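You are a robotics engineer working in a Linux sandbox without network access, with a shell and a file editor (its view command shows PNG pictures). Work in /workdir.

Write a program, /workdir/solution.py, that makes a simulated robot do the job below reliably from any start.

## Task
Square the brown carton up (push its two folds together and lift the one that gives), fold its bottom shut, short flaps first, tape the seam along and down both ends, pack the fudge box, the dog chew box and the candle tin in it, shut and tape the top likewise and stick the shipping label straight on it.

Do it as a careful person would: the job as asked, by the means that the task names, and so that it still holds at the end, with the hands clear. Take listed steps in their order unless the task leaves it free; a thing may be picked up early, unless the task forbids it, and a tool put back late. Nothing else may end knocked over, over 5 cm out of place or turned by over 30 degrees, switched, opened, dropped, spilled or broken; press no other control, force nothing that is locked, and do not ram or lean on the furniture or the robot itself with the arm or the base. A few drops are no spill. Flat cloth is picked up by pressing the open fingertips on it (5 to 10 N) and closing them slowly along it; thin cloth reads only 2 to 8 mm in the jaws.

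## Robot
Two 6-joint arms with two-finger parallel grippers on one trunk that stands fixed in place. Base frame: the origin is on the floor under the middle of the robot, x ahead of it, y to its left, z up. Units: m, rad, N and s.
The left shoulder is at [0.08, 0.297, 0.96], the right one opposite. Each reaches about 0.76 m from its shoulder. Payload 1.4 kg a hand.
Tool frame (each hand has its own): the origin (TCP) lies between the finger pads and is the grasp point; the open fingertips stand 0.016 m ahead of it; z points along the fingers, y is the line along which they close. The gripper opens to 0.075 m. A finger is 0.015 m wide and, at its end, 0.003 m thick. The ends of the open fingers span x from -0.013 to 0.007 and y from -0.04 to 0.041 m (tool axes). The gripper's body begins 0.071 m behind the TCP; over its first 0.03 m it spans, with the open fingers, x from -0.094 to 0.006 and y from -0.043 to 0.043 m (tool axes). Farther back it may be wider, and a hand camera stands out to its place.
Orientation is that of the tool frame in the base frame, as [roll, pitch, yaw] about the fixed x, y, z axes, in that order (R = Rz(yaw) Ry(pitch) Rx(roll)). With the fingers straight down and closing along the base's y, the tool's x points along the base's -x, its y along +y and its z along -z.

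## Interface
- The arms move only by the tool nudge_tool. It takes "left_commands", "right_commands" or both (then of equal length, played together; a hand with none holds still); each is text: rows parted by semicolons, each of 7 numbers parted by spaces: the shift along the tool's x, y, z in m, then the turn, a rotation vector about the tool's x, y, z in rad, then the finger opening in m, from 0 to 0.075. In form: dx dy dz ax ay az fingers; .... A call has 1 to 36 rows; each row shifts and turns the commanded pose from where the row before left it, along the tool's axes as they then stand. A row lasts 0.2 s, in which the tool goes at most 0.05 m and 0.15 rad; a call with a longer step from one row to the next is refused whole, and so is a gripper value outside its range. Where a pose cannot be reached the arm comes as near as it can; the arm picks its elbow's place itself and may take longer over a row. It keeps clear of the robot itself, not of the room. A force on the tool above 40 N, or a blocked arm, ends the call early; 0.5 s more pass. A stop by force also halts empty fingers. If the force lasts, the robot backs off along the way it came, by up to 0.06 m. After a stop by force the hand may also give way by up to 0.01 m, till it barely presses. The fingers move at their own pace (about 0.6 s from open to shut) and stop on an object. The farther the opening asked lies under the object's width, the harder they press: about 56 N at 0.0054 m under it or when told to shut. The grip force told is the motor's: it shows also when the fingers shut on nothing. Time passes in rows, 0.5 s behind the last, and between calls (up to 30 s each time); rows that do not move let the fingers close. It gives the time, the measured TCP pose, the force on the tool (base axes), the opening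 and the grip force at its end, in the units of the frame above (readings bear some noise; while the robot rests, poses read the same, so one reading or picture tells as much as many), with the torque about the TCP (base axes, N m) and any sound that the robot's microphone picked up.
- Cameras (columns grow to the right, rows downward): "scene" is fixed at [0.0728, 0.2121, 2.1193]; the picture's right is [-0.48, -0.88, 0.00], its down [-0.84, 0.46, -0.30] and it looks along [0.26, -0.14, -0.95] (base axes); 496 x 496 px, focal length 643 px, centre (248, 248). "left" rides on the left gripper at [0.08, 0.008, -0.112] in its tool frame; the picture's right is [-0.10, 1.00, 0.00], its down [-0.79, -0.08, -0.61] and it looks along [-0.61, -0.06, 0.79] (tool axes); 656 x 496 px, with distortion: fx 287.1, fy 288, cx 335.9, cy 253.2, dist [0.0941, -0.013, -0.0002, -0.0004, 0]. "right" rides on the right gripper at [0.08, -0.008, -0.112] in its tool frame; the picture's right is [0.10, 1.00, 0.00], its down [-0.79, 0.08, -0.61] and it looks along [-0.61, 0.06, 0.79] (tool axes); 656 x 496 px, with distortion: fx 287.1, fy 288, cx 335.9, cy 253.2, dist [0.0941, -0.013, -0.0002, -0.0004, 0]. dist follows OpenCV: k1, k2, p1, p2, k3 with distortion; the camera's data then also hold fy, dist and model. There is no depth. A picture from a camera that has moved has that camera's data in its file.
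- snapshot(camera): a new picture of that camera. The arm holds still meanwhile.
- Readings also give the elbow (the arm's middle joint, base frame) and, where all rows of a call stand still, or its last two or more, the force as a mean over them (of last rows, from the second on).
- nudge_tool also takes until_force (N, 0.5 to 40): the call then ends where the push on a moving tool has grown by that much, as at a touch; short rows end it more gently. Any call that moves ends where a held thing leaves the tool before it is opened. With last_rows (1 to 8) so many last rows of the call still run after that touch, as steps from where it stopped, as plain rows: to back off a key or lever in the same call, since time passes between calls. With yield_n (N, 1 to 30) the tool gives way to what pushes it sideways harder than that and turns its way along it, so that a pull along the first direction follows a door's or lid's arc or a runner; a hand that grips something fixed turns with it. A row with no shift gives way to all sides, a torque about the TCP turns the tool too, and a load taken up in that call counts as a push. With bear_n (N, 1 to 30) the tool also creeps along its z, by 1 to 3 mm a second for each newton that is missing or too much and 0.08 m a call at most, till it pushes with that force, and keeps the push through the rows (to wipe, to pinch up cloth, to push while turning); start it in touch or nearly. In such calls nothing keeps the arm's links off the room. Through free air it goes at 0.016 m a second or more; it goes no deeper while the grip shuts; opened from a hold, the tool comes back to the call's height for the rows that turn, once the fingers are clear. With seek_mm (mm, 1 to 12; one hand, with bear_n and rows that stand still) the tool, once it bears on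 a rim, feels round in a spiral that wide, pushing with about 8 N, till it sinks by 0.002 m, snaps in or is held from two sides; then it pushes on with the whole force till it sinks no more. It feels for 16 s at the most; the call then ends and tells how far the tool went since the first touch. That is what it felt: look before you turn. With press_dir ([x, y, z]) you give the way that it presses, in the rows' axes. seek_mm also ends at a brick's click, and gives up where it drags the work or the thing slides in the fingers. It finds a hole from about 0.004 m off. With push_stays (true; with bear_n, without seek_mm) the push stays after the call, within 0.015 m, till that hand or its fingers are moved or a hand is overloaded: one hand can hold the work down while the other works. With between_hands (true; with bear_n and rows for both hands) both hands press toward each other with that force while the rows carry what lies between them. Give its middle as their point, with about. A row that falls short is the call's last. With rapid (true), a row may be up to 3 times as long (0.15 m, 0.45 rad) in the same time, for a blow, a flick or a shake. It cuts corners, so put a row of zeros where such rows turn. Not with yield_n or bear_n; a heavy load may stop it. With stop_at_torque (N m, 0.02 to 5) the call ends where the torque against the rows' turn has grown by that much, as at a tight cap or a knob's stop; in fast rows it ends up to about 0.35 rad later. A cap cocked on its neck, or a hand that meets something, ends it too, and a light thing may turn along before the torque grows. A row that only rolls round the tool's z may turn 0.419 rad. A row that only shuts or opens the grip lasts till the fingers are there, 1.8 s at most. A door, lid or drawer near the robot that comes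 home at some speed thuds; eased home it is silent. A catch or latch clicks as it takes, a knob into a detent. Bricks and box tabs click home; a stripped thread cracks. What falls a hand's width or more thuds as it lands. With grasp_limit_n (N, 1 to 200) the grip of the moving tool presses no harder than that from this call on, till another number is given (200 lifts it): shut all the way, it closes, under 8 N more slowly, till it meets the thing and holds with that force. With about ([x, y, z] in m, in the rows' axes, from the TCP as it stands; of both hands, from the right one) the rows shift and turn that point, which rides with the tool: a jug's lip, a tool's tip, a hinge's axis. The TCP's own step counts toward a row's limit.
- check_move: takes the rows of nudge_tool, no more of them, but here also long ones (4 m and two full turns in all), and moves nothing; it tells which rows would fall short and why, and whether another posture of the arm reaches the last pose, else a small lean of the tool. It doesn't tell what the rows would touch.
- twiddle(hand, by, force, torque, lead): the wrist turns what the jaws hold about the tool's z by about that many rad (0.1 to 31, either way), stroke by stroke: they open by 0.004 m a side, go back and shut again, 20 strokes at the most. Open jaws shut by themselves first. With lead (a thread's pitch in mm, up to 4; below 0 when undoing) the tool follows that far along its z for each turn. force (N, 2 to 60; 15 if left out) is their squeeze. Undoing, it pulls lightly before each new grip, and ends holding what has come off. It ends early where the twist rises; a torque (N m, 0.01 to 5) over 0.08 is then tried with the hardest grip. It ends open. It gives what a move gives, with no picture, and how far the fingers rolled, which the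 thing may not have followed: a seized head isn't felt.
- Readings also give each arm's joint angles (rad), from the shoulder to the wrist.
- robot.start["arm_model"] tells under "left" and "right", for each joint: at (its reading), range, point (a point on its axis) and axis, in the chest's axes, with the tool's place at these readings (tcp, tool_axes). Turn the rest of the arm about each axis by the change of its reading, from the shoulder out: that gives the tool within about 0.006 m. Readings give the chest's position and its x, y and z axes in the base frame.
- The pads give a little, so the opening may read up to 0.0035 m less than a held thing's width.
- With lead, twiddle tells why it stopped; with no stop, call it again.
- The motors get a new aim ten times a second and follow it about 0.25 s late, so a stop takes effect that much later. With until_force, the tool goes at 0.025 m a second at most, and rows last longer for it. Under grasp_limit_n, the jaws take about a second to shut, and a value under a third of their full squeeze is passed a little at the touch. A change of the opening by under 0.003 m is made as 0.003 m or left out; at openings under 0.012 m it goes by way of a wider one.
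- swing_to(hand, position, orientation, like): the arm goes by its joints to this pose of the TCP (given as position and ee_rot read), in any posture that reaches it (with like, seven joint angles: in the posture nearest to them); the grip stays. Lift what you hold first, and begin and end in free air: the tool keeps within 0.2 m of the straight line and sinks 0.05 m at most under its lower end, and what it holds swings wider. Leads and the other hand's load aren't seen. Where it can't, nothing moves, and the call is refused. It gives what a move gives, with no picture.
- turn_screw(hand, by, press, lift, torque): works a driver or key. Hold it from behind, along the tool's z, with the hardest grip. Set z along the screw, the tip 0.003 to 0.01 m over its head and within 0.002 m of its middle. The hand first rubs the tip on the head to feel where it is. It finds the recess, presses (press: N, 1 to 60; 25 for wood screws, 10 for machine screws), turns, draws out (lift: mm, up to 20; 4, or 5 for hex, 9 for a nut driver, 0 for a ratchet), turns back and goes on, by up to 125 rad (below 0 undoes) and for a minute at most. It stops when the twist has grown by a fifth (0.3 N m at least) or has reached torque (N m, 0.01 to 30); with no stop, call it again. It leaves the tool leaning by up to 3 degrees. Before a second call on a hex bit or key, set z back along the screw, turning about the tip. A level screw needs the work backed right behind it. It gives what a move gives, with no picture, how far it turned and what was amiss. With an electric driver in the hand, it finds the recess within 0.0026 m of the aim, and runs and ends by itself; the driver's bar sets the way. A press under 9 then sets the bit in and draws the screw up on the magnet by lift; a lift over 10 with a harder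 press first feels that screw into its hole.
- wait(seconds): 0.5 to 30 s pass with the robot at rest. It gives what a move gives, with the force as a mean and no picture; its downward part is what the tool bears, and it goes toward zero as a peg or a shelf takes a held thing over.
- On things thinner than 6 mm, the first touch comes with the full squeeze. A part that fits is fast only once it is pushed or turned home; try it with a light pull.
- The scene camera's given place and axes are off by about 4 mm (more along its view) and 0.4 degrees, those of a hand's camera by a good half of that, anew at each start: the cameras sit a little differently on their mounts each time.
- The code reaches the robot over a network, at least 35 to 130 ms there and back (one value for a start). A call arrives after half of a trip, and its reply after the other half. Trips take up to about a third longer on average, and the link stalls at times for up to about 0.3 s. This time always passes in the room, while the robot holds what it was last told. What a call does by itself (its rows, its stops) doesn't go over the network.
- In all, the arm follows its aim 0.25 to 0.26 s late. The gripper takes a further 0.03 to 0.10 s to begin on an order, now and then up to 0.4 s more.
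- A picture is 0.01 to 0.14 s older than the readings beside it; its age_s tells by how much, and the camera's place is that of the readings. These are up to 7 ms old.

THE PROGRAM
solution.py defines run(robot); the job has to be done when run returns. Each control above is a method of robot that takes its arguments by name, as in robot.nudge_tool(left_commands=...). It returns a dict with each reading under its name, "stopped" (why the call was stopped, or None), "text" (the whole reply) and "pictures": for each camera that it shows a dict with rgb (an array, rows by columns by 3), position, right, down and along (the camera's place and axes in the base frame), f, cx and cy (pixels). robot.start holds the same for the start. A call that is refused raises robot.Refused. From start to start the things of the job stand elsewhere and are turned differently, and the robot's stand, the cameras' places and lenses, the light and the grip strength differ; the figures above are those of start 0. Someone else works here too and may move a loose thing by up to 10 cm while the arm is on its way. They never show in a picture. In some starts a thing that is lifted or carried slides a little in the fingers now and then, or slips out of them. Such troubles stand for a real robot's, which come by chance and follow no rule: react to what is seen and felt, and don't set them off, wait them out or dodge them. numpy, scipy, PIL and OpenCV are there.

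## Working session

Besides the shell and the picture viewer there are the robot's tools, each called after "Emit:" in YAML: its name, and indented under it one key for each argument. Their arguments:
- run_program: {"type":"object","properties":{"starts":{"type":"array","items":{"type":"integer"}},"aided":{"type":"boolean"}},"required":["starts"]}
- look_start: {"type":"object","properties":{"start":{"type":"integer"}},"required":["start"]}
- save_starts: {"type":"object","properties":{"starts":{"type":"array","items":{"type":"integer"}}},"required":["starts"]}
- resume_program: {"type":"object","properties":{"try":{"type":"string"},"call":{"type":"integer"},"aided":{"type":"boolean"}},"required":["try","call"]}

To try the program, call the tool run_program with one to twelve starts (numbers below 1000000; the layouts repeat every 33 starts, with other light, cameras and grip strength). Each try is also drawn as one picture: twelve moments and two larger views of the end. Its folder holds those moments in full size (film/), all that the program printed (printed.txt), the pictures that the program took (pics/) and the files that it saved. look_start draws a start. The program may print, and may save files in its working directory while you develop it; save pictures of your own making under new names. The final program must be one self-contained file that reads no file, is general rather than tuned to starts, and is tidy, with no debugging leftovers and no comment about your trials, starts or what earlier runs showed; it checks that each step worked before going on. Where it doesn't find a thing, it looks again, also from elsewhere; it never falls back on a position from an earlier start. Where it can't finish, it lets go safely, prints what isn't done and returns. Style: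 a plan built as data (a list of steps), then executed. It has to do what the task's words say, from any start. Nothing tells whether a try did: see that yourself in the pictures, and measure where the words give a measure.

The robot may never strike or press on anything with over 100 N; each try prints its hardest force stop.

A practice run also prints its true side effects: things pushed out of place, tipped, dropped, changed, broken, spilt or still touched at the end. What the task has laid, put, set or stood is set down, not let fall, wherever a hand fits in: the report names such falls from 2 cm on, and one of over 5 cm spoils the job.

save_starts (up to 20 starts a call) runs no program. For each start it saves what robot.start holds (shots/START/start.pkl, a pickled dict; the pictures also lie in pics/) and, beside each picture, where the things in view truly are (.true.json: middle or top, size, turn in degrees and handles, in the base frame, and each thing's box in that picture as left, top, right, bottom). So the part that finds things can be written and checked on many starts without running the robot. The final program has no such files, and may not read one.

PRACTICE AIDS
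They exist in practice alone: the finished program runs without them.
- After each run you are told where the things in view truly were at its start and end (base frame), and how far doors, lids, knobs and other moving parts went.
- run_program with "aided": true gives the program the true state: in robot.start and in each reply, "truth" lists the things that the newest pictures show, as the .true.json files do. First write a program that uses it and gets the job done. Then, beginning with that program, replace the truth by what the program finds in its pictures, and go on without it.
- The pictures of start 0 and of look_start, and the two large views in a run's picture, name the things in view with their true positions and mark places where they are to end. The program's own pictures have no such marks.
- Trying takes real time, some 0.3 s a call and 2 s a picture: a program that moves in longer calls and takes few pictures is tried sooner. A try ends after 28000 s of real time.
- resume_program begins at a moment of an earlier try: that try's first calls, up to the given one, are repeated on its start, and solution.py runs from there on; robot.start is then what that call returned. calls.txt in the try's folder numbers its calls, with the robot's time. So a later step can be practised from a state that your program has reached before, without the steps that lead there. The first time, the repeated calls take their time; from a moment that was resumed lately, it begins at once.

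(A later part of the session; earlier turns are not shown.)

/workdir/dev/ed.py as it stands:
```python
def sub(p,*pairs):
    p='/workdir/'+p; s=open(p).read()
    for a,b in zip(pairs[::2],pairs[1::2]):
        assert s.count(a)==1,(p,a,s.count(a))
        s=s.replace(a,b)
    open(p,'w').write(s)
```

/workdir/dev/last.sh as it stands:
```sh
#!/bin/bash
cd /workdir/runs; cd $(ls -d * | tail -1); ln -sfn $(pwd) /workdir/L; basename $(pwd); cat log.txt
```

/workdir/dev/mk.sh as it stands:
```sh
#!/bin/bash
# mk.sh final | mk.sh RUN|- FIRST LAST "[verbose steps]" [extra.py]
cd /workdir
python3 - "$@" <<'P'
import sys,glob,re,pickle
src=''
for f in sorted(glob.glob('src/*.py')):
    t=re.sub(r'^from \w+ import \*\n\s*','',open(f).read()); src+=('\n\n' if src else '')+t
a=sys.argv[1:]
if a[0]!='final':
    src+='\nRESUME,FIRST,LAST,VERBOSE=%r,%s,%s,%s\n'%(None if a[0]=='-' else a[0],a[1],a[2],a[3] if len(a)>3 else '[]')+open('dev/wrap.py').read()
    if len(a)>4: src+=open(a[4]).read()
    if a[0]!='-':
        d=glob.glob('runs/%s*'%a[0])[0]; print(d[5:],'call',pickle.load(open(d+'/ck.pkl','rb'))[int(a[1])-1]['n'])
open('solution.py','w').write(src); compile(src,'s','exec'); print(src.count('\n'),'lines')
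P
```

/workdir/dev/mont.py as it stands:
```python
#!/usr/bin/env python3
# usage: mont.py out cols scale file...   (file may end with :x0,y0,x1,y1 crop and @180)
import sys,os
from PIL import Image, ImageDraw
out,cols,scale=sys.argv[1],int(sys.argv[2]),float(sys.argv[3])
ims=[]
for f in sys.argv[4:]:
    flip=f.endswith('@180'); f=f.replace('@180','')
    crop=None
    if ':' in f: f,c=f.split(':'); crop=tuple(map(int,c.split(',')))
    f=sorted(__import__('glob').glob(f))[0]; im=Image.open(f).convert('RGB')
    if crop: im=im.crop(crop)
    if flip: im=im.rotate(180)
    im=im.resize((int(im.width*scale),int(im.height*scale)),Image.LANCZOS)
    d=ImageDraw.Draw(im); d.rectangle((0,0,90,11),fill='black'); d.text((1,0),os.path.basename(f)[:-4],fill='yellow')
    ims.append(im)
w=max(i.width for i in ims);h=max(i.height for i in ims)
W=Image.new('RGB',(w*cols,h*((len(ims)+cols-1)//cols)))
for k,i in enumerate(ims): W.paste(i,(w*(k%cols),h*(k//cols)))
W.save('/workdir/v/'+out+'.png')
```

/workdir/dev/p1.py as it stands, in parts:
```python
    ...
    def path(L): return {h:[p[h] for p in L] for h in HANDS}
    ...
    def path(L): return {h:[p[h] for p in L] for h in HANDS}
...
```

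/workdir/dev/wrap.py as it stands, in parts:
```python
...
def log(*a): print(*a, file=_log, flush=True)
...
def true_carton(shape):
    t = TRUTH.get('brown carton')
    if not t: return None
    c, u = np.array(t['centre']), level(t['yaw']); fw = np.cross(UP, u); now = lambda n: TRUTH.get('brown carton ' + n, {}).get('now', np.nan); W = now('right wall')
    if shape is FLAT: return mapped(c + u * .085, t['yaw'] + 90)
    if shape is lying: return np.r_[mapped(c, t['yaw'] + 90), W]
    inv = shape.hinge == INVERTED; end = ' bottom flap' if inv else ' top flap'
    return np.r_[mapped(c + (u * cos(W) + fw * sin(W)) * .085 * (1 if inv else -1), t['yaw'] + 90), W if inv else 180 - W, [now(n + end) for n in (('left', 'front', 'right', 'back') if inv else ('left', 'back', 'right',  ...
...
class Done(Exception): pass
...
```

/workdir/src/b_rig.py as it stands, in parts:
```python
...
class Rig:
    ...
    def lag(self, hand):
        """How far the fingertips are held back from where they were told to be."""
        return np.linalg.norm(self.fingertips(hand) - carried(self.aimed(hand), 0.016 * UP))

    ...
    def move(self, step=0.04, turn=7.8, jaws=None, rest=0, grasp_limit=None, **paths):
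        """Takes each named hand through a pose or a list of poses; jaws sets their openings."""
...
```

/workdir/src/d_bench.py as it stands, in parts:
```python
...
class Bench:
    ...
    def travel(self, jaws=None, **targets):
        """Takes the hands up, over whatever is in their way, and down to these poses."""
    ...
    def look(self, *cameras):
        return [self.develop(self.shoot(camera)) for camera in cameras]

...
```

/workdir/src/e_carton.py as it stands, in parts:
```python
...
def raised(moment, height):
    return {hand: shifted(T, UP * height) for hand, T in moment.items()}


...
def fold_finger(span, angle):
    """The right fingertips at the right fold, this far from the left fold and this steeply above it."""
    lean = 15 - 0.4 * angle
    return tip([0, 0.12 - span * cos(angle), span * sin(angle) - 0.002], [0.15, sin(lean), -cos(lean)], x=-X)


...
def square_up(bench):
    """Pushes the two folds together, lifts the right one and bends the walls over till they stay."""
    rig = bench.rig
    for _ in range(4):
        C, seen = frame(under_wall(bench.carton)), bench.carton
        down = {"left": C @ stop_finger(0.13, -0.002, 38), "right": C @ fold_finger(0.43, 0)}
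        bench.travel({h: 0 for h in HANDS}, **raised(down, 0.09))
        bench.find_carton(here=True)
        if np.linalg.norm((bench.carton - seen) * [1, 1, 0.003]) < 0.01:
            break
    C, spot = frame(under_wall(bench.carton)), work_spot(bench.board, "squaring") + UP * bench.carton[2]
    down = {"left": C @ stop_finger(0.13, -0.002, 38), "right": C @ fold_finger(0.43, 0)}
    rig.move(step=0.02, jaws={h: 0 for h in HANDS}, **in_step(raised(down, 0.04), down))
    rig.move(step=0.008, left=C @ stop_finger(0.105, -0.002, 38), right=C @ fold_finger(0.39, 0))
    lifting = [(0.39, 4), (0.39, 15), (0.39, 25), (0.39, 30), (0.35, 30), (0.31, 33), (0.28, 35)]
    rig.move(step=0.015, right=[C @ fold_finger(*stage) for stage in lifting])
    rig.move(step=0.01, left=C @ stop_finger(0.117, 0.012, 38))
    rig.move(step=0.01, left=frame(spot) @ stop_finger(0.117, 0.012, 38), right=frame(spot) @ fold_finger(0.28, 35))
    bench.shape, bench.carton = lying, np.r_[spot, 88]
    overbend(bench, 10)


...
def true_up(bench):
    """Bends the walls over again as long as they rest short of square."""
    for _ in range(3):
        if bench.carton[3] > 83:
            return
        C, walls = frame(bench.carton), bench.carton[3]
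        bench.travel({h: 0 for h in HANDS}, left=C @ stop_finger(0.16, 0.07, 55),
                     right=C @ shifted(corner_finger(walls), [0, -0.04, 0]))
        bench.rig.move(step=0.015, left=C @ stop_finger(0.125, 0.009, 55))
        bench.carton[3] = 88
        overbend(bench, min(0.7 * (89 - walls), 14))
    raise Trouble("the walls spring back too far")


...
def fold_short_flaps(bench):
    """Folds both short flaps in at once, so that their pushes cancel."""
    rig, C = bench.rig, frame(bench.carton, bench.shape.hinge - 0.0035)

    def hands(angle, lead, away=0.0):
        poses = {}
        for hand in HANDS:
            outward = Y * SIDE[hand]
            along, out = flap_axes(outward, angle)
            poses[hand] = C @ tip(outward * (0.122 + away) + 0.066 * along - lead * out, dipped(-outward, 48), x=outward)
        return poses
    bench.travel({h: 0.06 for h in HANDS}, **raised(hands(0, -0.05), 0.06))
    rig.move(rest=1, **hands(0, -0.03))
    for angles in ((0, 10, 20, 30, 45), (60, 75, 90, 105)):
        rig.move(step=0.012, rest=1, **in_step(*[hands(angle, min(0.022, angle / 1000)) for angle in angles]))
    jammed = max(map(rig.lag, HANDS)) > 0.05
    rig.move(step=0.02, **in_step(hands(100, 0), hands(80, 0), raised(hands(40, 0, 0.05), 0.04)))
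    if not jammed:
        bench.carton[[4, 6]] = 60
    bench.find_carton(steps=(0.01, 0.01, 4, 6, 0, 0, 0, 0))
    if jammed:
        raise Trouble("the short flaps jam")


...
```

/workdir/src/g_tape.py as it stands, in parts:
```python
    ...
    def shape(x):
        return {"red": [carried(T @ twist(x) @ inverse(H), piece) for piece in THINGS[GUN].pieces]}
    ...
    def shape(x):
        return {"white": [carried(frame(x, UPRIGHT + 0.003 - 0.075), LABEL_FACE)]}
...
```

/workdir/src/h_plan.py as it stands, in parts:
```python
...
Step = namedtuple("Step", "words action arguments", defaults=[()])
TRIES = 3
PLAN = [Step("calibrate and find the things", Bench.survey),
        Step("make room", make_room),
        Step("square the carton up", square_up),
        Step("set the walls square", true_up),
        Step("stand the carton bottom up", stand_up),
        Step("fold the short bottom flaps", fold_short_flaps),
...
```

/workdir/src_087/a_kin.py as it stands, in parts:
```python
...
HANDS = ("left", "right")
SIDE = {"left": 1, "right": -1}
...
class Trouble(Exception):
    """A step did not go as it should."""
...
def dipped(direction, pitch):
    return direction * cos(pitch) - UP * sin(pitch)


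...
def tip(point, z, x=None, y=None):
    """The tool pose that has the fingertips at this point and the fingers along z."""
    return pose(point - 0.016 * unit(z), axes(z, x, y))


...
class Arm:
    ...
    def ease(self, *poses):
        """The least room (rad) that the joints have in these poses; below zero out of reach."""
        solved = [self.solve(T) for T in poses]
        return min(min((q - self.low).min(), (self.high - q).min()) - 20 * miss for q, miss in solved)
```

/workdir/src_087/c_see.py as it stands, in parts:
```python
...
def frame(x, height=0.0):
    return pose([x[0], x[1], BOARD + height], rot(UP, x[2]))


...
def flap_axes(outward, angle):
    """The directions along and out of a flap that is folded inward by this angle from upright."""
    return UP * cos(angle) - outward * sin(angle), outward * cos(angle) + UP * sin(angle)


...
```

View /workdir/runs/090_start7/film.png

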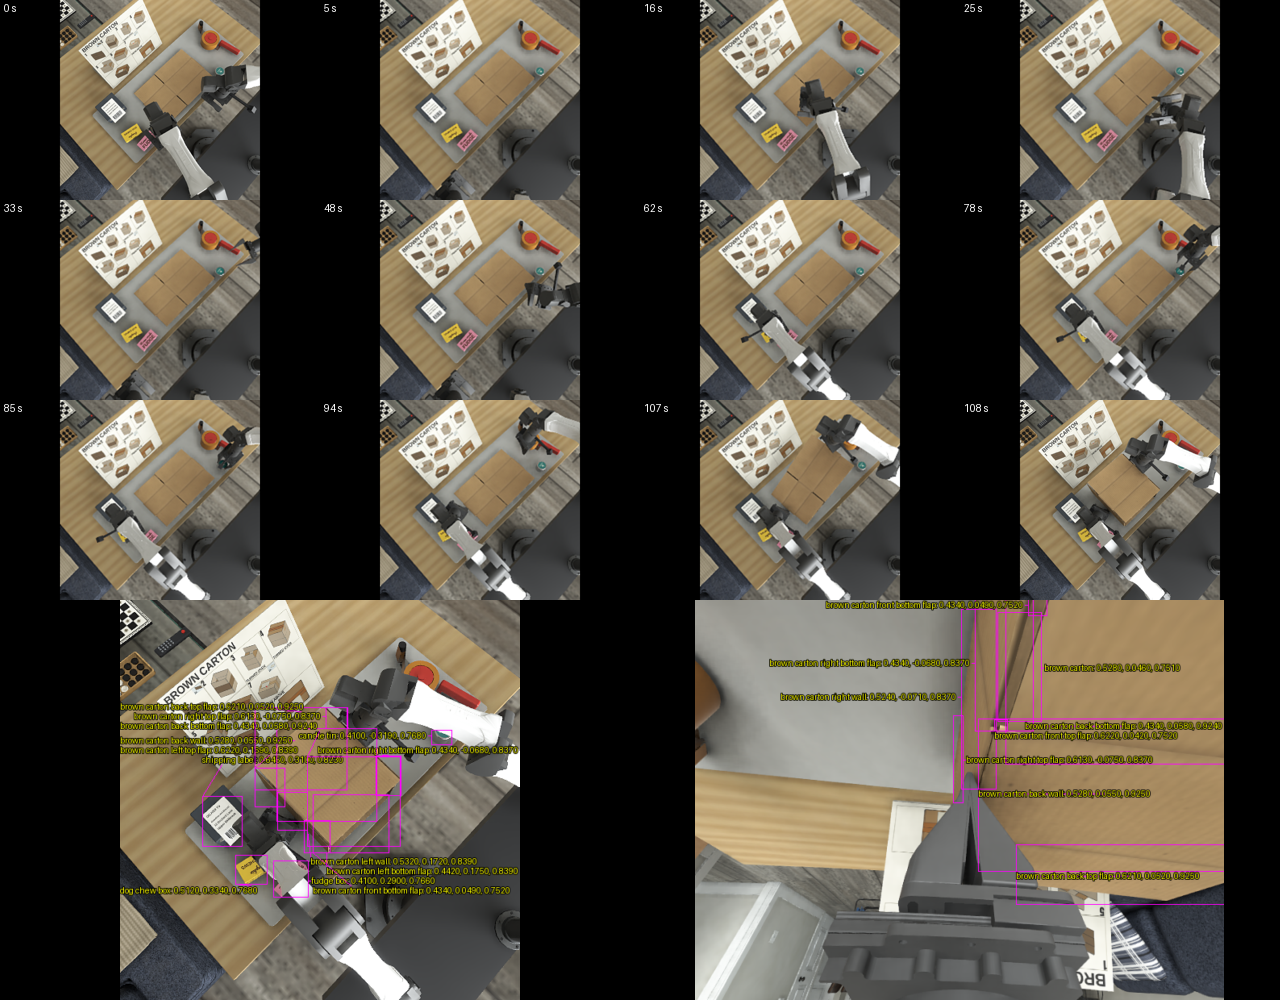

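```bash
cd /workdir; cat dev/seg.sh dev/bat.sh dev/ed.py; dev/seg.sh 089_start7 "2|3|4|5" | cut -c1-240; for s in 1 3 31; do dev/seg.sh 089_start$s "2|3|4|5" | cut -c1-200; done
```

```text
#!/bin/bash
# seg.sh DIRGLOB steps-regex [width]
awk -v p="^($2)\$" '/^==/{on=($2~p)} on' /workdir/runs/$1*/log.txt | grep -v "^ *[0-9]* travel *|" | grep -v "heard.*rip" | cut -c1-${3:-170}
#!/bin/bash
# bat.sh RUNNO : compact logs of all starts of a run
cd /workdir/runs; N=${1:-$(ls | tail -1 | cut -c1-3)}
for d in ${N}_*; do echo "## $d $(cat $d/printed.txt | cut -c1-110)"; awk '/^==/{s=$2} /TROUBLE|FAIL|Error|calib |tape_cover|check_label|take_gun [-0-9]|  carry/{print s":"$0} /END/{e=$0} END{print s":"e}' $d/log.txt | cut -c1-${2:-170}; done; date
def sub(p,*pairs):
    p='/workdir/'+p; s=open(p).read()
    for a,b in zip(pairs[::2],pairs[1::2]):
        assert s.count(a)==1,(p,a,s.count(a))
        s=s.replace(a,b)
    open(p,'w').write(s)
== 2 square the carton up
  #9 carton 514,-43,0 s0.74 d0.4 err -1,0,0
   54 square rt=0 |l e4,0,5 w0 z751 |r e0,-1,4 w0 z750
   55 square |l e6,16,5 w0 z751 |r e0,-20,4 w0 z749
  TROUBLE a move was cut short: stopped in row 25 (right hand): the arm was blocked (hand on something outside); the commanded pose is now the measured one
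   56 square C[542,43,750 y-87 t0] W=30 |r e0,0,0 w0 z941
   57 let_go C[542,37,750 y-86 t0] W=13 |l e5,15,4 w15 z826 |r e-1,-2,1 w15 z1019
  #10 carton 537,-62,4 s0.35 d0.8 err -1,-11,0
  #11 carton FAIL 541,-47,4 s0.27 d0.6 err 3,4,0
  #12 carton FAIL 540,-61,5 s0.31 d0.9 err 2,-10,1
  #13 carton 539,-51,4 s0.38 d0.6 err 1,-1,0
  #14 carton FAIL 541,-47,4 s0.27 d0.6 err 2,4,0
  #15 carton FAIL 541,-61,5 s0.32 d0.9 err 3,-10,1
  #16 carton 539,-51,4 s0.40 d0.6 err 1,-1,0
   89 square |l e1,-1,5 w0 z751 |r e3,2,5 w0 z751
   90 square C[542,34,750 y-86 t0] |l e2,13,5 w0 z751 |r e5,-20,4 w0 z750
   91 square C[540,29,751 y-88 t0] |r e2,-11,1 w0 z908
   92 square C[537,30,751 y-87 t1] |l e-1,2,-7 w0 z752
   93 square C[489,-106,752 y-85 t1] ft=1 |l e-4,7,-7 w0 z752 |r e3,-4,-1 w0 z905
   94 overbe C[490,-109,753 y-86 t1] |l e-1,4,-5 w0 z752 |r e1,-6,-1 w0 z908
   95 overbe C[494,-119,755 y-85 t2] |r e3,-18,4 w0 z878
   97 overbe C[493,-111,750 y-85 t0] |r e2,1,1 w0 z931
   98 overbe |l e1,-3,-2 w0 z836
  #17 carton 483,-117,5,83 s0.44 d0.4 err 0,-3,0,0
   102 END t181 cpu4 W=83
== 3 set the walls square
   102 END t181 cpu0
== 4 stand the carton bottom up
   104 stand_ |r e0,-1,0 w60 z915
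   105 stand_ C[491,-111,753 y-85 t2] bb=-1 |r e-1,-2,-6 w25 z927
   106 stand_ C[451,-95,792 y-86 t18] bb=-7 ft=2 W=80 |r e-1,-2,-7 w3 z993
   107 stand_ C[304,-53,889 y-90 t69] ft=1 |r e-1,-1,-3 w3 z1048
   108 stand_ C[369,-56,884 y-90 t90] bb=11 bt=2 W=84 |r e-16,1,8 w3 z985
   109 stand_ C[366,-56,884 y-90 t90] bb=1 bt=1 |r e-4,2,-3 w40 z973
   110 stand_ ft=0 |r e1,-1,-4 w40 z1052
  #18 carton 441,-69,0,84,8,1,4,-3 s0.46 d0.5 err 0,-2,0,0,8,1,4,-4
   114 END t204 cpu1
== 5 fold the short bottom flaps
   116 fold_s |l e0,0,-3 w60 z995 |r e-2,-1,3 w60 z1000
   117 fold_s C[375,-42,884 y-55 t90] bb=-12 fb=-11 lb=15 rb=16 bt=0 W=36 |l e-3,17,21 w59 z983 |r e24,-21,16 w59 z978
   118 fold_s C[325,-110,884 y0 t90] bb=4 fb=3 lb=-2 rb=-2 W=29 |l e4,-5,14 w60 z907 |r e2,4,16 w60 z909
   119 fold_s C[327,-112,884 y-16 t90] bb=2 fb=1 lb=0 rb=0 W=58 |l e-2,-1,-5 w60 z1017 |r e-1,1,1 w60 z1023
  #19 carton 383,-56,-58,119,60,1,60,-1 s0.33 d0.6 err 2,2,-132,61,60,-1,60,-3
   123 END t219 cpu1
== 2 square the carton up
  #9 carton 470,-9,-2 s0.72 d0.4 err -1,-1,0
   61 square C[478,75,750 y-92 t0] |l e1,0,6 w0 z752 |r e0,2,4 w0 z750
   62 square |l e4,17,6 w0 z752 |r e1,-19,4 w0 z750
   63 square C[479,74,751 y-91 t1] fb=1 W=91 |r e-6,-17,-1 w0 z905
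   64 square C[476,73,753 y-92 t1] W=94 |l e2,6,-7 w0 z753
   65 square C[487,-107,751 y-89 t0] |l e-2,9,-7 w0 z753 |r e-1,-4,-2 w0 z904
   66 overbe C[488,-112,752 y-91 t1] |l e1,5,-4 w0 z753 |r e-1,-6,-3 w0 z906
   67 overbe C[493,-123,756 y-90 t3] W=132 |r e-1,-17,1 w0 z875
   69 overbe C[493,-115,750 y-90 t0] W=87 |r e-1,1,-5 w0 z925
   70 overbe C[492,-116,750 y-90 t0] W=86 |l e2,-1,-3 w0 z835
  #10 carton 491,-116,0,87 s0.53 d0.4 err 2,-2,0,1
   74 END t147 cpu1
== 3 set the walls square
   74 END t147 cpu0
== 4 stand the carton bottom up
   76 stand_ |r e-3,1,-3 w60 z914
   77 stand_ C[491,-115,753 y-90 t1] bb=-1 |r e-4,-2,-8 w25 z925
   78 stand_ C[455,-99,792 y-91 t18] bb=-8 W=83 |r e-3,-2,-9 w3 z993
   79 stand_ C[278,-69,891 y-90 t69] bb=-7 |r e-2,1,-3 w3 z1047
   80 stand_ C[354,-69,885 y-90 t90] bb=12 bt=1 W=87 |r e-10,4,6 w3 z982
   81 stand_ C[345,-70,884 y-89 t90] bb=1 W=86 |r e-5,2,5 w40 z982
   82 stand_ |r e0,2,-4 w40 z1052
  #11 carton 427,-74,1,86,0,1,2,-1 s0.54 d0.3 err 0,-2,0,0,0,0,2,-2
   86 END t170 cpu1
== 5 fold the short bottom flaps
   88 fold_s |l e-1,-2,-1 w60 z996 |r e-2,-1,4 w60 z1001
   89 fold_s C[345,-77,884 y-85 t90] bb=-2 fb=-1 lb=51 rb=55 |l e0,17,7 w60 z970 |r e2,-15,3 w60 z965
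   90 fold_s C[346,-77,884 y-85 t90] fb=-2 lb=112 rb=116 W=88 |l e5,-9,20 w60 z913 |r e-1,9,12 w60 z906
   91 fold_s C[345,-77,884 y-85 t90] lb=57 rb=60 |l e1,0,-3 w60 z1019 |r e-1,3,1 w60 z1023
  #12 carton 429,-73,5,88,59,0,63,-2 s0.56 d0.4 err 2,-1,-1,0,2,1,3,-1
   95 END t184 cpu1
== 2 square the carton up
  #7 carton 378,-79,1 s0.77 d0.4 err -1,0,0
   45 square |l e0,2,5 w0 z751 |r e1,-1,4 w0 z750
   46 square C[376,6,750 y-88 t0] |l e2,16,5 w0 z751 |r e5,-24,4 w0 z750
   47 square C[373,3,751 y-90 t1] ft=1 W=93 |r e-2,-15,3 w0 z910
   48 square C[370,5,751 y-88 t1] W=94 |l e-3,5,-7 w0 z752
   49 square C[472,-104,751 y-88 t1] Ti[275,-344,768 y-89 t0] |l e-4,10,-6 w0 z753 |r e0,-3,3 w0 z909
   50 overbe C[475,-109,751 y-89 t0] W=95 |l e1,6,-3 w0 z753 |r e0,-4,-1 w0 z908
   51 overbe C[477,-122,756 y-88 t3] W=133 |r e1,-15,2 w0 z876
   53 overbe C[477,-115,750 y-88 t0] G[401,-452,777 y11 t0] W=89 |r e-1,1,0 w0 z930
   54 overbe |l e0,-3,-1 w0 z837
  #8 carton 481,-121,2,90 s0.57 d0.4 err 2,-4,0,2
   58 END t116 cpu1 rt=0
== 3 set the walls square
   58 END t116 cpu0
== 4 stand the carton bottom up
   60 stand_ |r e0,1,-1 w60 z916
   61 stand_ C[476,-115,753 y-88 t2] bb=-1 W=88 |r e-3,-1,-5 w25 z928
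   62 stand_ C[441,-102,791 y-89 t18] bb=-8 W=87 |r e-1,-2,-8 w3 z994
   63 stand_ C[261,-77,891 y-90 t69] bb=-7 |r e-1,-1,-3 w3 z1048
   64 stand_ C[336,-77,884 y-90 t90] bb=12 bt=3 W=90 |r e-12,3,7 w3 z983
   65 stand_ C[328,-77,884 y-89 t90] bb=1 bt=1 W=89 |r e-7,3,4 w40 z981
   66 stand_ |r e3,1,3 w40 z1059
  #9 carton 415,-80,2,88,10,1,3,-2 s0.51 d0.5 err 1,-2,1,-1,10,1,3,-3
   70 END t138 cpu1
== 5 fold the short bottom flaps
   72 fold_s |l e1,-1,-2 w60 z996 |r e-2,0,3 w60 z1000
   73 fold_s C[327,-80,884 y-88 t90] lb=54 rb=56 |l e-2,17,5 w60 z967 |r e3,-14,4 w60 z966
   74 fold_s C[329,-82,884 y-88 t90] lb=112 rb=118 bt=2 ft=0 |l e4,-8,20 w60 z914 |r e1,8,10 w60 z903
   75 fold_s lb=58 rb=61 |l e-1,-1,-6 w60 z1016 |r e-2,3,-2 w60 z1020
  #10 carton 416,-82,2,89,62,0,64,1 s0.58 d0.5 err 0,0,0,-1,4,0,3,0
   79 END t153 cpu1
== 2 square the carton up
  #10 carton 421,-207,14 s0.51 d0.5 err -6,0,0
   132 square rb=0 W=2 |l e1,-2,5 w0 z751 |r e2,-2,4 w0 z750
   133 square C[414,-128,750 y-76 t0] |l e1,13,5 w0 z751 |r e11,-25,4 w0 z750
   134 square C[423,-128,751 y-72 t1] W=87 |r e30,-23,14 w0 z921
   135 square C[413,-127,750 y-75 t0] fb=1 W=96 |l e-1,5,-7 w0 z753
   136 square C[490,-183,750 y-74 t0] Fu[278,157,766 y84 t0] Do[405,147,768 y-179 t0] W=93 |l e-8,10,-8 w0 z751 |r e3,-5,1 w0 z908
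   137 overbe C[493,-188,750 y-76 t0] W=95 |l e-2,5,-5 w0 z751 |r e2,-5,-2 w0 z908
   138 overbe C[501,-200,756 y-74 t3] W=134 |r e7,-14,1 w0 z875
   140 overbe C[499,-199,750 y-74 t0] W=90 |r e-1,0,-2 w0 z928
   141 overbe |l e-2,-1,-3 w0 z835
  #11 carton 495,-202,16,92 s0.52 d0.5 err 4,-3,0,2
   145 END t274 cpu1 Ti[309,-463,768 y-89 t0]
== 3 set the walls square
   145 END t274 cpu0
== 4 stand the carton bottom up
   147 stand_ |r e1,0,2 w60 z919
   148 stand_ C[499,-197,752 y-75 t1] bb=-1 |r e-2,0,-6 w25 z927
   149 stand_ C[458,-191,788 y-76 t18] bb=-8 W=88 |r e-1,-2,-8 w3 z993
   150 stand_ C[283,-85,891 y-90 t69] bb=-6 |r e0,-2,-4 w3 z1047
   151 stand_ C[359,-84,884 y-90 t90] bb=12 bt=2 W=90 |r e-10,2,6 w3 z982
   152 stand_ C[351,-84,884 y-89 t90] bb=1 bt=1 |r e-3,1,1 w40 z977
   153 stand_ ft=1 |r e2,-2,-1 w40 z1055
  #12 carton 432,-85,1,91,10,2,3,1 s0.47 d0.5 err 4,-3,0,1,10,2,3,0
   157 END t296 cpu1
== 5 fold the short bottom flaps
   159 fold_s |l e-1,-1,-4 w60 z993 |r e2,-1,1 w60 z999
   160 fold_s C[351,-87,884 y-89 t90] lb=55 rb=58 |l e-1,18,3 w60 z966 |r e3,-16,1 w60 z963
   161 fold_s lb=112 rb=116 |l e4,-11,18 w60 z912 |r e1,9,13 w60 z906
   162 fold_s lb=58 rb=60 |l e0,-1,-5 w60 z1017 |r e-1,1,-6 w60 z1016
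  #13 carton 432,-84,1,90,62,4,60,1 s0.55 d0.5 err 4,1,0,0,4,4,0,0
   166 END t310 cpu1
== 2 square the carton up
  #10 carton 421,-207,14 s0.51 d0.5 err -6,0,0
   132 square rb=0 W=2 |l e1,-2,5 w0 z751 |r e2,-2,4 w0 z750
   133 square C[414,-128,750 y-76 t0] |l e1,13,5 w0 z751 |r e11,-25,4 w0 z750
   134 square C[423,-128,751 y-72 t1] W=87 |r e30,-23,14 w0 z921
   135 square C[413,-127,750 y-75 t0] fb=1 W=96 |l e-1,5,-7 w0 z753
   136 square C[490,-183,750 y-74 t0] Fu[278,157,766 y84 t0] Do[405,147,768 y-179 t0] W=93 |l e-8,10,-8 w0 z751 |r e3,-5,1 w0 z908
   137 overbe C[493,-188,750 y-76 t0] W=95 |l e-2,5,-5 w0 z751 |r e2,-5,-2 w0 z908
   138 overbe C[501,-200,756 y-74 t3] W=134 |r e7,-14,1 w0 z875
   140 overbe C[499,-199,750 y-74 t0] W=90 |r e-1,0,-2 w0 z928
   141 overbe |l e-2,-1,-3 w0 z835
  #11 carton 495,-202,16,92 s0.52 d0.5 err 4,-3,0,2
   145 END t274 cpu1 Ti[309,-463,768 y-89 t0]
== 3 set the walls square
   145 END t274 cpu0
== 4 stand the carton bottom up
   147 stand_ |r e1,0,2 w60 z919
   148 stand_ C[499,-197,752 y-75 t1] bb=-1 |r e-2,0,-6 w25 z927
   149 stand_ C[458,-191,788 y-76 t18] bb=-8 W=88 |r e-1,-2,-8 w3 z993
   150 stand_ C[283,-85,891 y-90 t69] bb=-6 |r e0,-2,-4 w3 z1047
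   151 stand_ C[359,-84,884 y-90 t90] bb=12 bt=2 W=90 |r e-10,2,6 w3 z982
   152 stand_ C[351,-84,884 y-89 t90] bb=1 bt=1 |r e-3,1,1 w40 z977
   153 stand_ ft=1 |r e2,-2,-1 w40 z1055
  #12 carton 432,-85,1,91,10,2,3,1 s0.47 d0.5 err 4,-3,0,1,10,2,3,0
   157 END t296 cpu1
== 5 fold the short bottom flaps
   159 fold_s |l e-1,-1,-4 w60 z993 |r e2,-1,1 w60 z999
   160 fold_s C[351,-87,884 y-89 t90] lb=55 rb=58 |l e-1,18,3 w60 z966 |r e3,-16,1 w60 z963
   161 fold_s lb=112 rb=116 |l e4,-11,18 w60 z912 |r e1,9,13 w60 z906
   162 fold_s lb=58 rb=60 |l e0,-1,-5 w60 z1017 |r e-1,1,-6 w60 z1016
  #13 carton 432,-84,1,90,62,4,60,1 s0.55 d0.5 err 4,1,0,0,4,4,0,0
   166 END t310 cpu1
```

```bash
cd /workdir; cat > /tmp/x.py <<'E'
def exp(bench):
    rig, C = bench.rig, frame(bench.carton, bench.shape.hinge - 0.0035)
    def hands(angle, lead, away=0.0):
        poses = {}
        for hand in HANDS:
            outward = Y * SIDE[hand]
            along, out = flap_axes(outward, angle)
            poses[hand] = C @ tip(outward * (0.122 + away) + 0.066 * along - lead * out, dipped(-outward, 48), x=outward)
        return poses
    bench.travel({h: 0.06 for h in HANDS}, **raised(hands(0, -0.05), 0.06))
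    rig.move(rest=1, **hands(0, -0.03))
    for angle in (0, 4, 8, 12, 16, 20, 25, 30, 37, 45):
        rig.move(step=0.012, **hands(angle, min(0.022, angle / 1000)))
        if abs(true_carton(bench.shape)[3] - 90) > 14: break
    bench.look('left', 'right')
PLAN[5] = Step('x', exp); TRIES = 1
def let_go(b): raise Done()
E
dev/mk.sh 089_start7 5 5 "[5]" /tmp/x.py
```

```text
089_start7 call 114
1794 lines
```

Emit:
resume_program:
  try: "089_start7"
  call: 114
  aided: true

```text
start 7: the program ran to its end; ended at 211 s after 7 calls; force stops 0; side effects: parcel left bottom is still touched; parcel right bottom is still touched; picture: runs/091_start7/film.png
truly, at the start (base frame, m): brown carton middle [0.525, 0.045, 0.75], turned -90.0 degrees; fudge box middle [0.41, 0.29, 0.766], turned -86.0 degrees; brown carton inside top [0.48, 0.045, 0.836], turned -90.0 degrees; dog chew box middle [0.496, 0.324, 0.768], turned 79.0 degrees; candle tin middle [0.395, -0.283, 0.768], turned 96.0 degrees; shipping label middle [0.645, 0.31, 0.823], turned -90.0 degrees; brown carton back bottom flap middle [0.431, -0.125, 0.76], turned to 0.0 degrees (shut 90.0, open 0.0); brown carton left bottom flap middle [0.435, 0.08, 0.757], turned to 0.0 degrees (shut 90.0, open 0.0); brown carton right bottom flap middle [0.435, -0.16, 0.753], turned to -0.0 degrees (shut 90.0, open 0.0); brown carton front bottom flap middle [0.431, 0.045, 0.75], turned to 0.0 degrees (shut 90.0, open 0.0); brown carton left wall middle [0.525, 0.08, 0.757], turned to 2.0 degrees (shut 90.0, open 0.0); brown carton back wall middle [0.525, -0.125, 0.76], turned to 178.0 degrees (shut 90.0, open 0.0); grey packing board middle [0.55, -0.04, 0.744], turned -90.0 degrees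; brown carton left top flap middle [0.615, 0.08, 0.757], turned to 0.0 degrees (shut 90.0, open 0.0); label feeder middle [0.671, 0.31, 0.785], turned -90.0 degrees; brown carton front top flap middle [0.619, 0.045, 0.75], turned to 0.0 degrees (shut 90.0, open 0.0)
truly, at the end (base frame, m): brown carton middle [0.369, -0.065, 0.884], turned -69.0 degrees; fudge box middle [0.41, 0.29, 0.766], turned -86.0 degrees; dog chew box middle [0.512, 0.334, 0.768], turned 78.0 degrees; candle tin middle [0.41, -0.319, 0.768], turned 96.0 degrees; shipping label middle [0.645, 0.31, 0.823], turned -90.0 degrees; brown carton left bottom flap middle [0.413, 0.044, 0.974], turned to 4.9 degrees (shut 90.0, open 0.0); brown carton right bottom flap middle [0.499, -0.176, 0.974], turned to 4.8 degrees (shut 90.0, open 0.0); brown carton left wall middle [0.413, 0.048, 0.884], turned to 68.2 degrees (shut 90.0, open 0.0); brown carton right wall middle [0.499, -0.18, 0.884], turned to 68.2 degrees (shut 90.0, open 0.0); brown carton front bottom flap middle [0.369, -0.065, 0.978], turned to 0.0 degrees (shut 90.0, open 0.0); brown carton back bottom flap middle [0.543, -0.066, 0.978], turned to 0.1 degrees (shut 90.0, open 0.0); brown carton back wall middle [0.543, -0.066, 0.884], turned to 111.8 degrees (shut 90.0, open 0.0); brown carton right top flap middle [0.499, -0.18, 0.795], turned to -0.0 degrees (shut 90.0, open 0.0); brown carton left top flap middle [0.413, 0.048, 0.795], turned to -0.0 degrees (shut 90.0, open 0.0); brown carton front top flap middle [0.369, -0.065, 0.791], turned to 0.4 degrees (shut 90.0, open 0.0); brown carton back top flap middle [0.542, -0.067, 0.791], turned to 0.6 degrees (shut 90.0, open 0.0)
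truly, parts that move: brown carton back bottom flap turns from 90 (shut) to 0 (open) degrees: 0 at the start, -7.4 to 10.9 on the way, 0.1 at the end; brown carton left bottom flap turns from 90 (shut) to 0 (open) degrees: 0 at the start, 0 to 7.7 on the way, 4.9 at the end; brown carton right bottom flap turns from 90 (shut) to 0 (open) degrees: -0 at the start, -0.1 to 7.6 on the way, 4.8 at the end; brown carton front bottom flap turns from 90 (shut) to 0 (open) degrees: 0 at the start, 0 to 0 on the way, 0 at the end; brown carton left wall turns from 90 (shut) to 0 (open) degrees: 2 at the start, 2 to 130.6 on the way, 68.2 at the end; brown carton back wall turns from 90 (shut) to 0 (open) degrees: 178 at the start, 49.4 to 178 on the way, 111.8 at the end; brown carton left top flap turns from 90 (shut) to 0 (open) degrees: 0 at the start, 0 to 0 on the way, -0 at the end; brown carton front top flap turns from 90 (shut) to 0 (open) degrees: 0 at the start, -2.4 to 2.4 on the way, 0.4 at the end
```

```bash
cd /workdir; dev/last.sh | cut -c1-200
```

```text
091_start7
== 5 x
   115 travel C[366,-56,884 y-90 t90] G[539,-416,777 y10 t0] L[645,310,823 y-90 t0] Fu[410,290,766 y-86 t0] Do[512,334,768 y78 t0] Ti[410,-319,768 y96 t0] bb=1 fb=0 lb=0 rb=0 bt=1 ft=0 lt=0 rt=0 W=84 
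   116 exp |l e0,1,-2 w60 z995 |r e-2,-1,3 w60 z1001
   117 exp C[367,-66,884 y-84 t90] lb=2 rb=2 |l e-1,4,1 w60 z998 |r e1,-3,-1 w60 z997
   118 exp C[368,-65,884 y-84 t90] lb=6 rb=6 W=83 |l e-1,8,0 w60 z997 |r e1,-6,-2 w60 z995
   119 exp C[369,-65,884 y-75 t90] bb=0 lb=8 rb=8 W=74 |l e-2,10,-1 w60 z995 |r e2,-10,-3 w60 z992
   121 END t211 cpu0 C[369,-65,884 y-69 t90] lb=5 rb=5 W=68
```

```bash
cd /workdir; ls L/ L/film; python3 dev/mont.py a 2 1 L/120l.png L/121r.png
```

```text
L/:
120l.png
121r.png
calls.txt
ck.pkl
film
film.png
log.txt
pics
printed.txt
solution.py

L/film:
00_89s.png
01_94s.png
02_111s.png
03_121s.png
04_128s.png
05_144s.png
06_152s.png
07_171s.png
08_181s.png
09_193s.png
10_205s.png
11_211s.png
```

View /workdir/v/a.png

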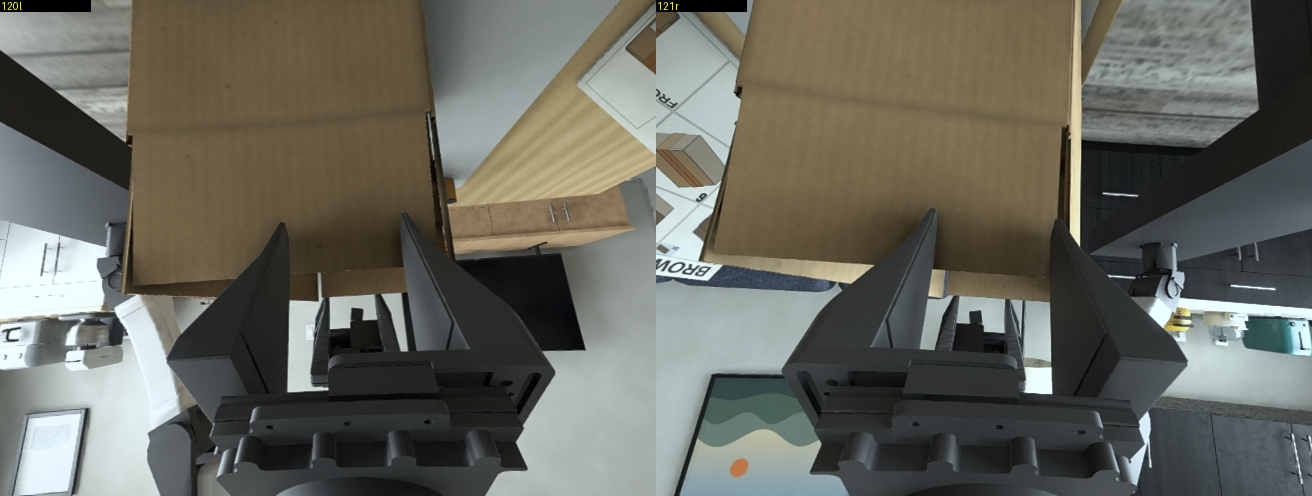

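```bash
cd /workdir; cat > /tmp/x.py <<'E'
def exp(bench):
    rig, C = bench.rig, frame(bench.carton, bench.shape.hinge - 0.0035)
    def hands(angle, lead, away=0.0):
        poses = {}
        for hand in HANDS:
            outward = Y * SIDE[hand]
            along, out = flap_axes(outward, angle)
            poses[hand] = C @ tip(outward * (0.122 + away) + 0.066 * along - lead * out, dipped(-outward, np.clip(15 + 0.75 * angle, 15, 48)), x=outward)
        return poses
    log([rig.arm[h].ease(hands(0, -0.03)[h]) for h in HANDS])
    bench.travel({h: 0.06 for h in HANDS}, **raised(hands(0, -0.05), 0.06))
    rig.move(rest=1, **hands(0, -0.03))
    for angle in (0, 4, 8, 12, 16, 20, 25, 30, 37, 45):
        rig.move(step=0.012, **hands(angle, min(0.022, angle / 1000)))
        if abs(true_carton(bench.shape)[3] - 90) > 14: break
    bench.look('left', 'right')
PLAN[5] = Step('x', exp); TRIES = 1
def let_go(b): raise Done()
E
dev/mk.sh 089_start7 5 5 "[5]" /tmp/x.py
```

```text
089_start7 call 114
1795 lines
```

Emit:
resume_program:
  try: "089_start7"
  call: 114
  aided: true

```text
start 7: the program ran to its end; ended at 218 s after 14 calls; force stops 0; side effects: parcel left bottom is still touched; parcel right bottom is still touched; picture: runs/092_start7/film.png
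truly, at the start (base frame, m): brown carton middle [0.525, 0.045, 0.75], turned -90.0 degrees; fudge box middle [0.41, 0.29, 0.766], turned -86.0 degrees; brown carton inside top [0.48, 0.045, 0.836], turned -90.0 degrees; dog chew box middle [0.496, 0.324, 0.768], turned 79.0 degrees; candle tin middle [0.395, -0.283, 0.768], turned 96.0 degrees; shipping label middle [0.645, 0.31, 0.823], turned -90.0 degrees; brown carton back bottom flap middle [0.431, -0.125, 0.76], turned to 0.0 degrees (shut 90.0, open 0.0); brown carton left bottom flap middle [0.435, 0.08, 0.757], turned to 0.0 degrees (shut 90.0, open 0.0); brown carton right bottom flap middle [0.435, -0.16, 0.753], turned to -0.0 degrees (shut 90.0, open 0.0); brown carton front bottom flap middle [0.431, 0.045, 0.75], turned to 0.0 degrees (shut 90.0, open 0.0); brown carton left wall middle [0.525, 0.08, 0.757], turned to 2.0 degrees (shut 90.0, open 0.0); brown carton back wall middle [0.525, -0.125, 0.76], turned to 178.0 degrees (shut 90.0, open 0.0); grey packing board middle [0.55, -0.04, 0.744], turned -90.0 degrees; brown carton left top flap middle [0.615, 0.08, 0.757], turned to 0.0 degrees (shut 90.0, open 0.0); label feeder middle [0.671, 0.31, 0.785], turned -90.0 degrees; brown carton front top flap middle [0.619, 0.045, 0.75], turned to 0.0 degrees (shut 90.0, open 0.0)
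truly, at the end (base frame, m): brown carton middle [0.367, -0.066, 0.884], turned -89.0 degrees; fudge box middle [0.41, 0.29, 0.766], turned -86.0 degrees; dog chew box middle [0.512, 0.334, 0.768], turned 78.0 degrees; candle tin middle [0.41, -0.319, 0.768], turned 96.0 degrees; shipping label middle [0.645, 0.31, 0.823], turned -90.0 degrees; brown carton right bottom flap middle [0.457, -0.153, 0.956], turned to 55.2 degrees (shut 90.0, open 0.0); brown carton left bottom flap middle [0.451, 0.02, 0.956], turned to 54.4 degrees (shut 90.0, open 0.0); brown carton right wall middle [0.457, -0.189, 0.884], turned to 88.0 degrees (shut 90.0, open 0.0); brown carton left wall middle [0.452, 0.055, 0.884], turned to 88.0 degrees (shut 90.0, open 0.0); brown carton front bottom flap middle [0.367, -0.066, 0.978], turned to 0.0 degrees (shut 90.0, open 0.0); brown carton back bottom flap middle [0.54, -0.068, 0.978], turned to 0.9 degrees (shut 90.0, open 0.0); brown carton back wall middle [0.541, -0.068, 0.884], turned to 92.0 degrees (shut 90.0, open 0.0); brown carton right top flap middle [0.456, -0.189, 0.795], turned to -0.0 degrees (shut 90.0, open 0.0); brown carton left top flap middle [0.452, 0.055, 0.795], turned to -0.0 degrees (shut 90.0, open 0.0); brown carton front top flap middle [0.367, -0.066, 0.791], turned to 0.4 degrees (shut 90.0, open 0.0); brown carton back top flap middle [0.54, -0.068, 0.791], turned to 0.8 degrees (shut 90.0, open 0.0)
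truly, parts that move: brown carton back bottom flap turns from 90 (shut) to 0 (open) degrees: 0 at the start, 0 to 0.9 on the way, 0.9 at the end; brown carton left bottom flap turns from 90 (shut) to 0 (open) degrees: 0 at the start, 0 to 54.4 on the way, 54.4 at the end; brown carton right bottom flap turns from 90 (shut) to 0 (open) degrees: -0 at the start, -0.1 to 55.2 on the way, 55.2 at the end; brown carton front bottom flap turns from 90 (shut) to 0 (open) degrees: 0 at the start, 0 to 0 on the way, 0 at the end; brown carton left wall turns from 90 (shut) to 0 (open) degrees: 2 at the start, 2 to 88 on the way, 88 at the end; brown carton back wall turns from 90 (shut) to 0 (open) degrees: 178 at the start, 92 to 178 on the way, 92 at the end; brown carton left top flap turns from 90 (shut) to 0 (open) degrees: 0 at the start, 0 to 0 on the way, -0 at the end; brown carton front top flap turns from 90 (shut) to 0 (open) degrees: 0 at the start, 0 to 0.4 on the way, 0.4 at the end
```

```bash
cd /workdir; dev/last.sh | cut -c1-200
```

```text
092_start7
== 5 x
[np.float64(0.24095937391426345), np.float64(-0.4138472458413671)]
   115 travel C[366,-56,884 y-90 t90] G[539,-416,777 y10 t0] L[645,310,823 y-90 t0] Fu[410,290,766 y-86 t0] Do[512,334,768 y78 t0] Ti[410,-319,768 y96 t0] bb=1 fb=0 lb=0 rb=0 bt=1 ft=0 lt=0 rt=0 W=84 
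   116 exp |l e0,1,0 w60 z998 |r e-1,-1,4 w60 z1001
   117 exp C[366,-61,884 y-90 t90] lb=2 rb=2 W=85 |l e0,2,-1 w60 z996 |r e0,-3,1 w60 z998
   118 exp C[367,-66,884 y-89 t90] lb=5 rb=6 W=88 |l e0,4,2 w60 z999 |r e1,-5,-1 w60 z996
   119 exp lb=11 rb=11 |l e1,7,1 w60 z996 |r e4,-8,-3 w60 z993
   120 exp lb=16 rb=16 |l e3,9,3 w60 z996 |r e3,-11,-3 w60 z991
   121 exp lb=23 rb=23 |l e2,9,4 w60 z994 |r e3,-11,0 w60 z990
   122 exp lb=30 rb=30 |l e2,8,4 w60 z991 |r e4,-11,0 w60 z987
   123 exp lb=35 rb=36 |l e2,10,6 w60 z987 |r e4,-12,2 w60 z984
   124 exp lb=41 rb=42 |l e3,8,7 w60 z984 |r e4,-12,2 w60 z980
   125 exp lb=47 rb=48 |l e3,8,8 w60 z979 |r e3,-12,5 w60 z975
   126 exp lb=54 rb=55 |l e2,8,10 w60 z973 |r e3,-12,7 w60 z969
   128 END t218 cpu0
```

```bash
cd /workdir
python3 - <<'E'
import sys; sys.path.insert(0,'dev')
from ed import sub
sub('src/e_carton.py',
'''    lifting = [(0.39, 4), (0.39, 15), (0.39, 25), (0.39, 30), (0.35, 30), (0.31, 33), (0.28, 35)]
    rig.move(step=0.015, right=[C @ fold_finger(*stage) for stage in lifting])
''','''    rig.move(step=0.015, right=[C @ fold_finger(0.39, angle) for angle in (4, 15, 25, 30)])
    for span in np.arange(0.36, 0.21, -0.02):
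        rig.move(step=0.015, right=C @ fold_finger(span, min(35, 56 - 75 * span)))
        if span < 0.29 and rig.lag("right") < 0.05:
            break
    else:
        raise Trouble("the folds do not give")
''',
'bench.carton[3] > 83','bench.carton[3] > 84',
'''            poses[hand] = C @ tip(outward * (0.122 + away) + 0.066 * along - lead * out, dipped(-outward, 48), x=outward)
''','''            poses[hand] = C @ tip(outward * (0.122 + away) + 0.066 * along - lead * out,
                                  dipped(-outward, min(48, 18 + 0.7 * angle)), x=outward)
''',
'''    if jammed:
        raise Trouble("the short flaps jam")''','''    if jammed or abs(bench.carton[3] - 90) > 8:
        raise Trouble("the short flaps jam")''')
E
dev/seg.sh 089_start3_ "14" 220;  ls -d runs/089*; dev/seg.sh 089_start3/ "14" 220; echo; dev/seg.sh 089_start31 "14" 220; dev/seg.sh 089_start1 "14" 220
```

```text
runs/089_start1
runs/089_start3
runs/089_start31
runs/089_start7

== 14 pack the candle tin
  #37 can 304,-470,0 s1.00 d0.3 err 3,-7,0
   381 pick |r e1,1,2 w75 z770
   382 pick Ti[308,-463,768 y-89 t0] |r e0,0,0 w54 z768
  TROUBLE a move was cut short: stopped in row 5 (right hand): the held thing left the tool; the commanded pose is now the measured one
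   383 pack Ti[316,-467,768 y-82 t0] |r e0,0,0 w26 z817
   384 let_go |l e0,-3,-3 w75 z1141 |r e-2,0,-2 w41 z890
  #38 carton 394,-65,5,91,1,2,1,-1 s0.63 d0.4 err -4,-3,0,1,0,4,1,-2
  #39 can FAIL 548,-3,0 s0.00 d44721.4 err 240,464,0
  #40 can FAIL 311,-466,0 s1.00 d2.2 err 3,0,0
  #41 can FAIL 548,-35,0 s0.00 d44721.4 err 240,432,0
  #42 can FAIL 311,-466,0 s0.80 d2.4 err 3,0,0
  #43 can FAIL 558,-295,0 s0.00 d44721.4 err 250,172,0
  #44 can FAIL 564,-499,0 s0.00 d44721.4 err 256,-32,0
  #45 can FAIL 552,1,0 s0.00 d44721.4 err 244,468,0
  #46 can FAIL 311,-467,0 s1.00 d2.2 err 3,0,0
  TROUBLE the candle tin is not to be seen
   411 let_go |l e1,-1,-2 w75 z1141 |r e0,0,-5 w75 z1033
  #47 carton 396,-64,5,91,1,2,2,0 s0.65 d0.4 err -2,-3,0,0,0,3,2,-1
  #48 can FAIL 548,-3,0 s0.00 d44721.4 err 240,464,0
  #49 can FAIL 311,-466,0 s1.00 d2.2 err 3,0,0
  #50 can FAIL 548,-39,0 s0.00 d44721.4 err 240,428,0
  #51 can FAIL 311,-466,0 s0.80 d2.4 err 3,0,0
  #52 can FAIL 552,-299,0 s0.00 d44721.4 err 244,168,0
  #53 can FAIL 560,-499,0 s0.00 d44721.4 err 252,-32,0
  #54 can FAIL 548,-3,0 s0.00 d44721.4 err 240,464,0
  #55 can FAIL 311,-466,0 s1.00 d2.2 err 3,0,0
  TROUBLE the candle tin is not to be seen
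   438 let_go |l e1,-1,-2 w75 z1138 |r e0,0,-4 w75 z1031
  #56 carton 396,-64,5,91,1,2,1,0 s0.65 d0.4 err -2,-3,0,1,0,3,1,-1
   445 END t883 cpu4
== 14 pack the candle tin
  #27 can 357,-312,0 s1.00 d0.3 err -3,-2,0
   240 pick |r e0,1,1 w75 z770
   241 pick Ti[363,-312,768 y-176 t0] |r e0,1,1 w55 z769
   242 pack Ti[357,-312,813 y-176 t1] |r e-5,-1,-5 w55 z813
   243 pack Ti[404,-12,998 y-21 t1] |r e-1,-3,-3 w55 z998
   244 pack Ti[406,-11,844 y-21 t1] |r e-1,-3,-2 w55 z845
   245 pack Ti[404,-3,775 y-21 t0] |r e-1,0,6 w55 z776
   246 pack |r e0,0,4 w63 z774
   247 pack |r e-1,-1,1 w63 z997
   249 END t522 cpu1awk: fatal: cannot open file `/workdir/runs/089_start3_*/log.txt' for reading: No such file or directory
awk: fatal: cannot open file `/workdir/runs/089_start3/*/log.txt' for reading: No such file or directory
```

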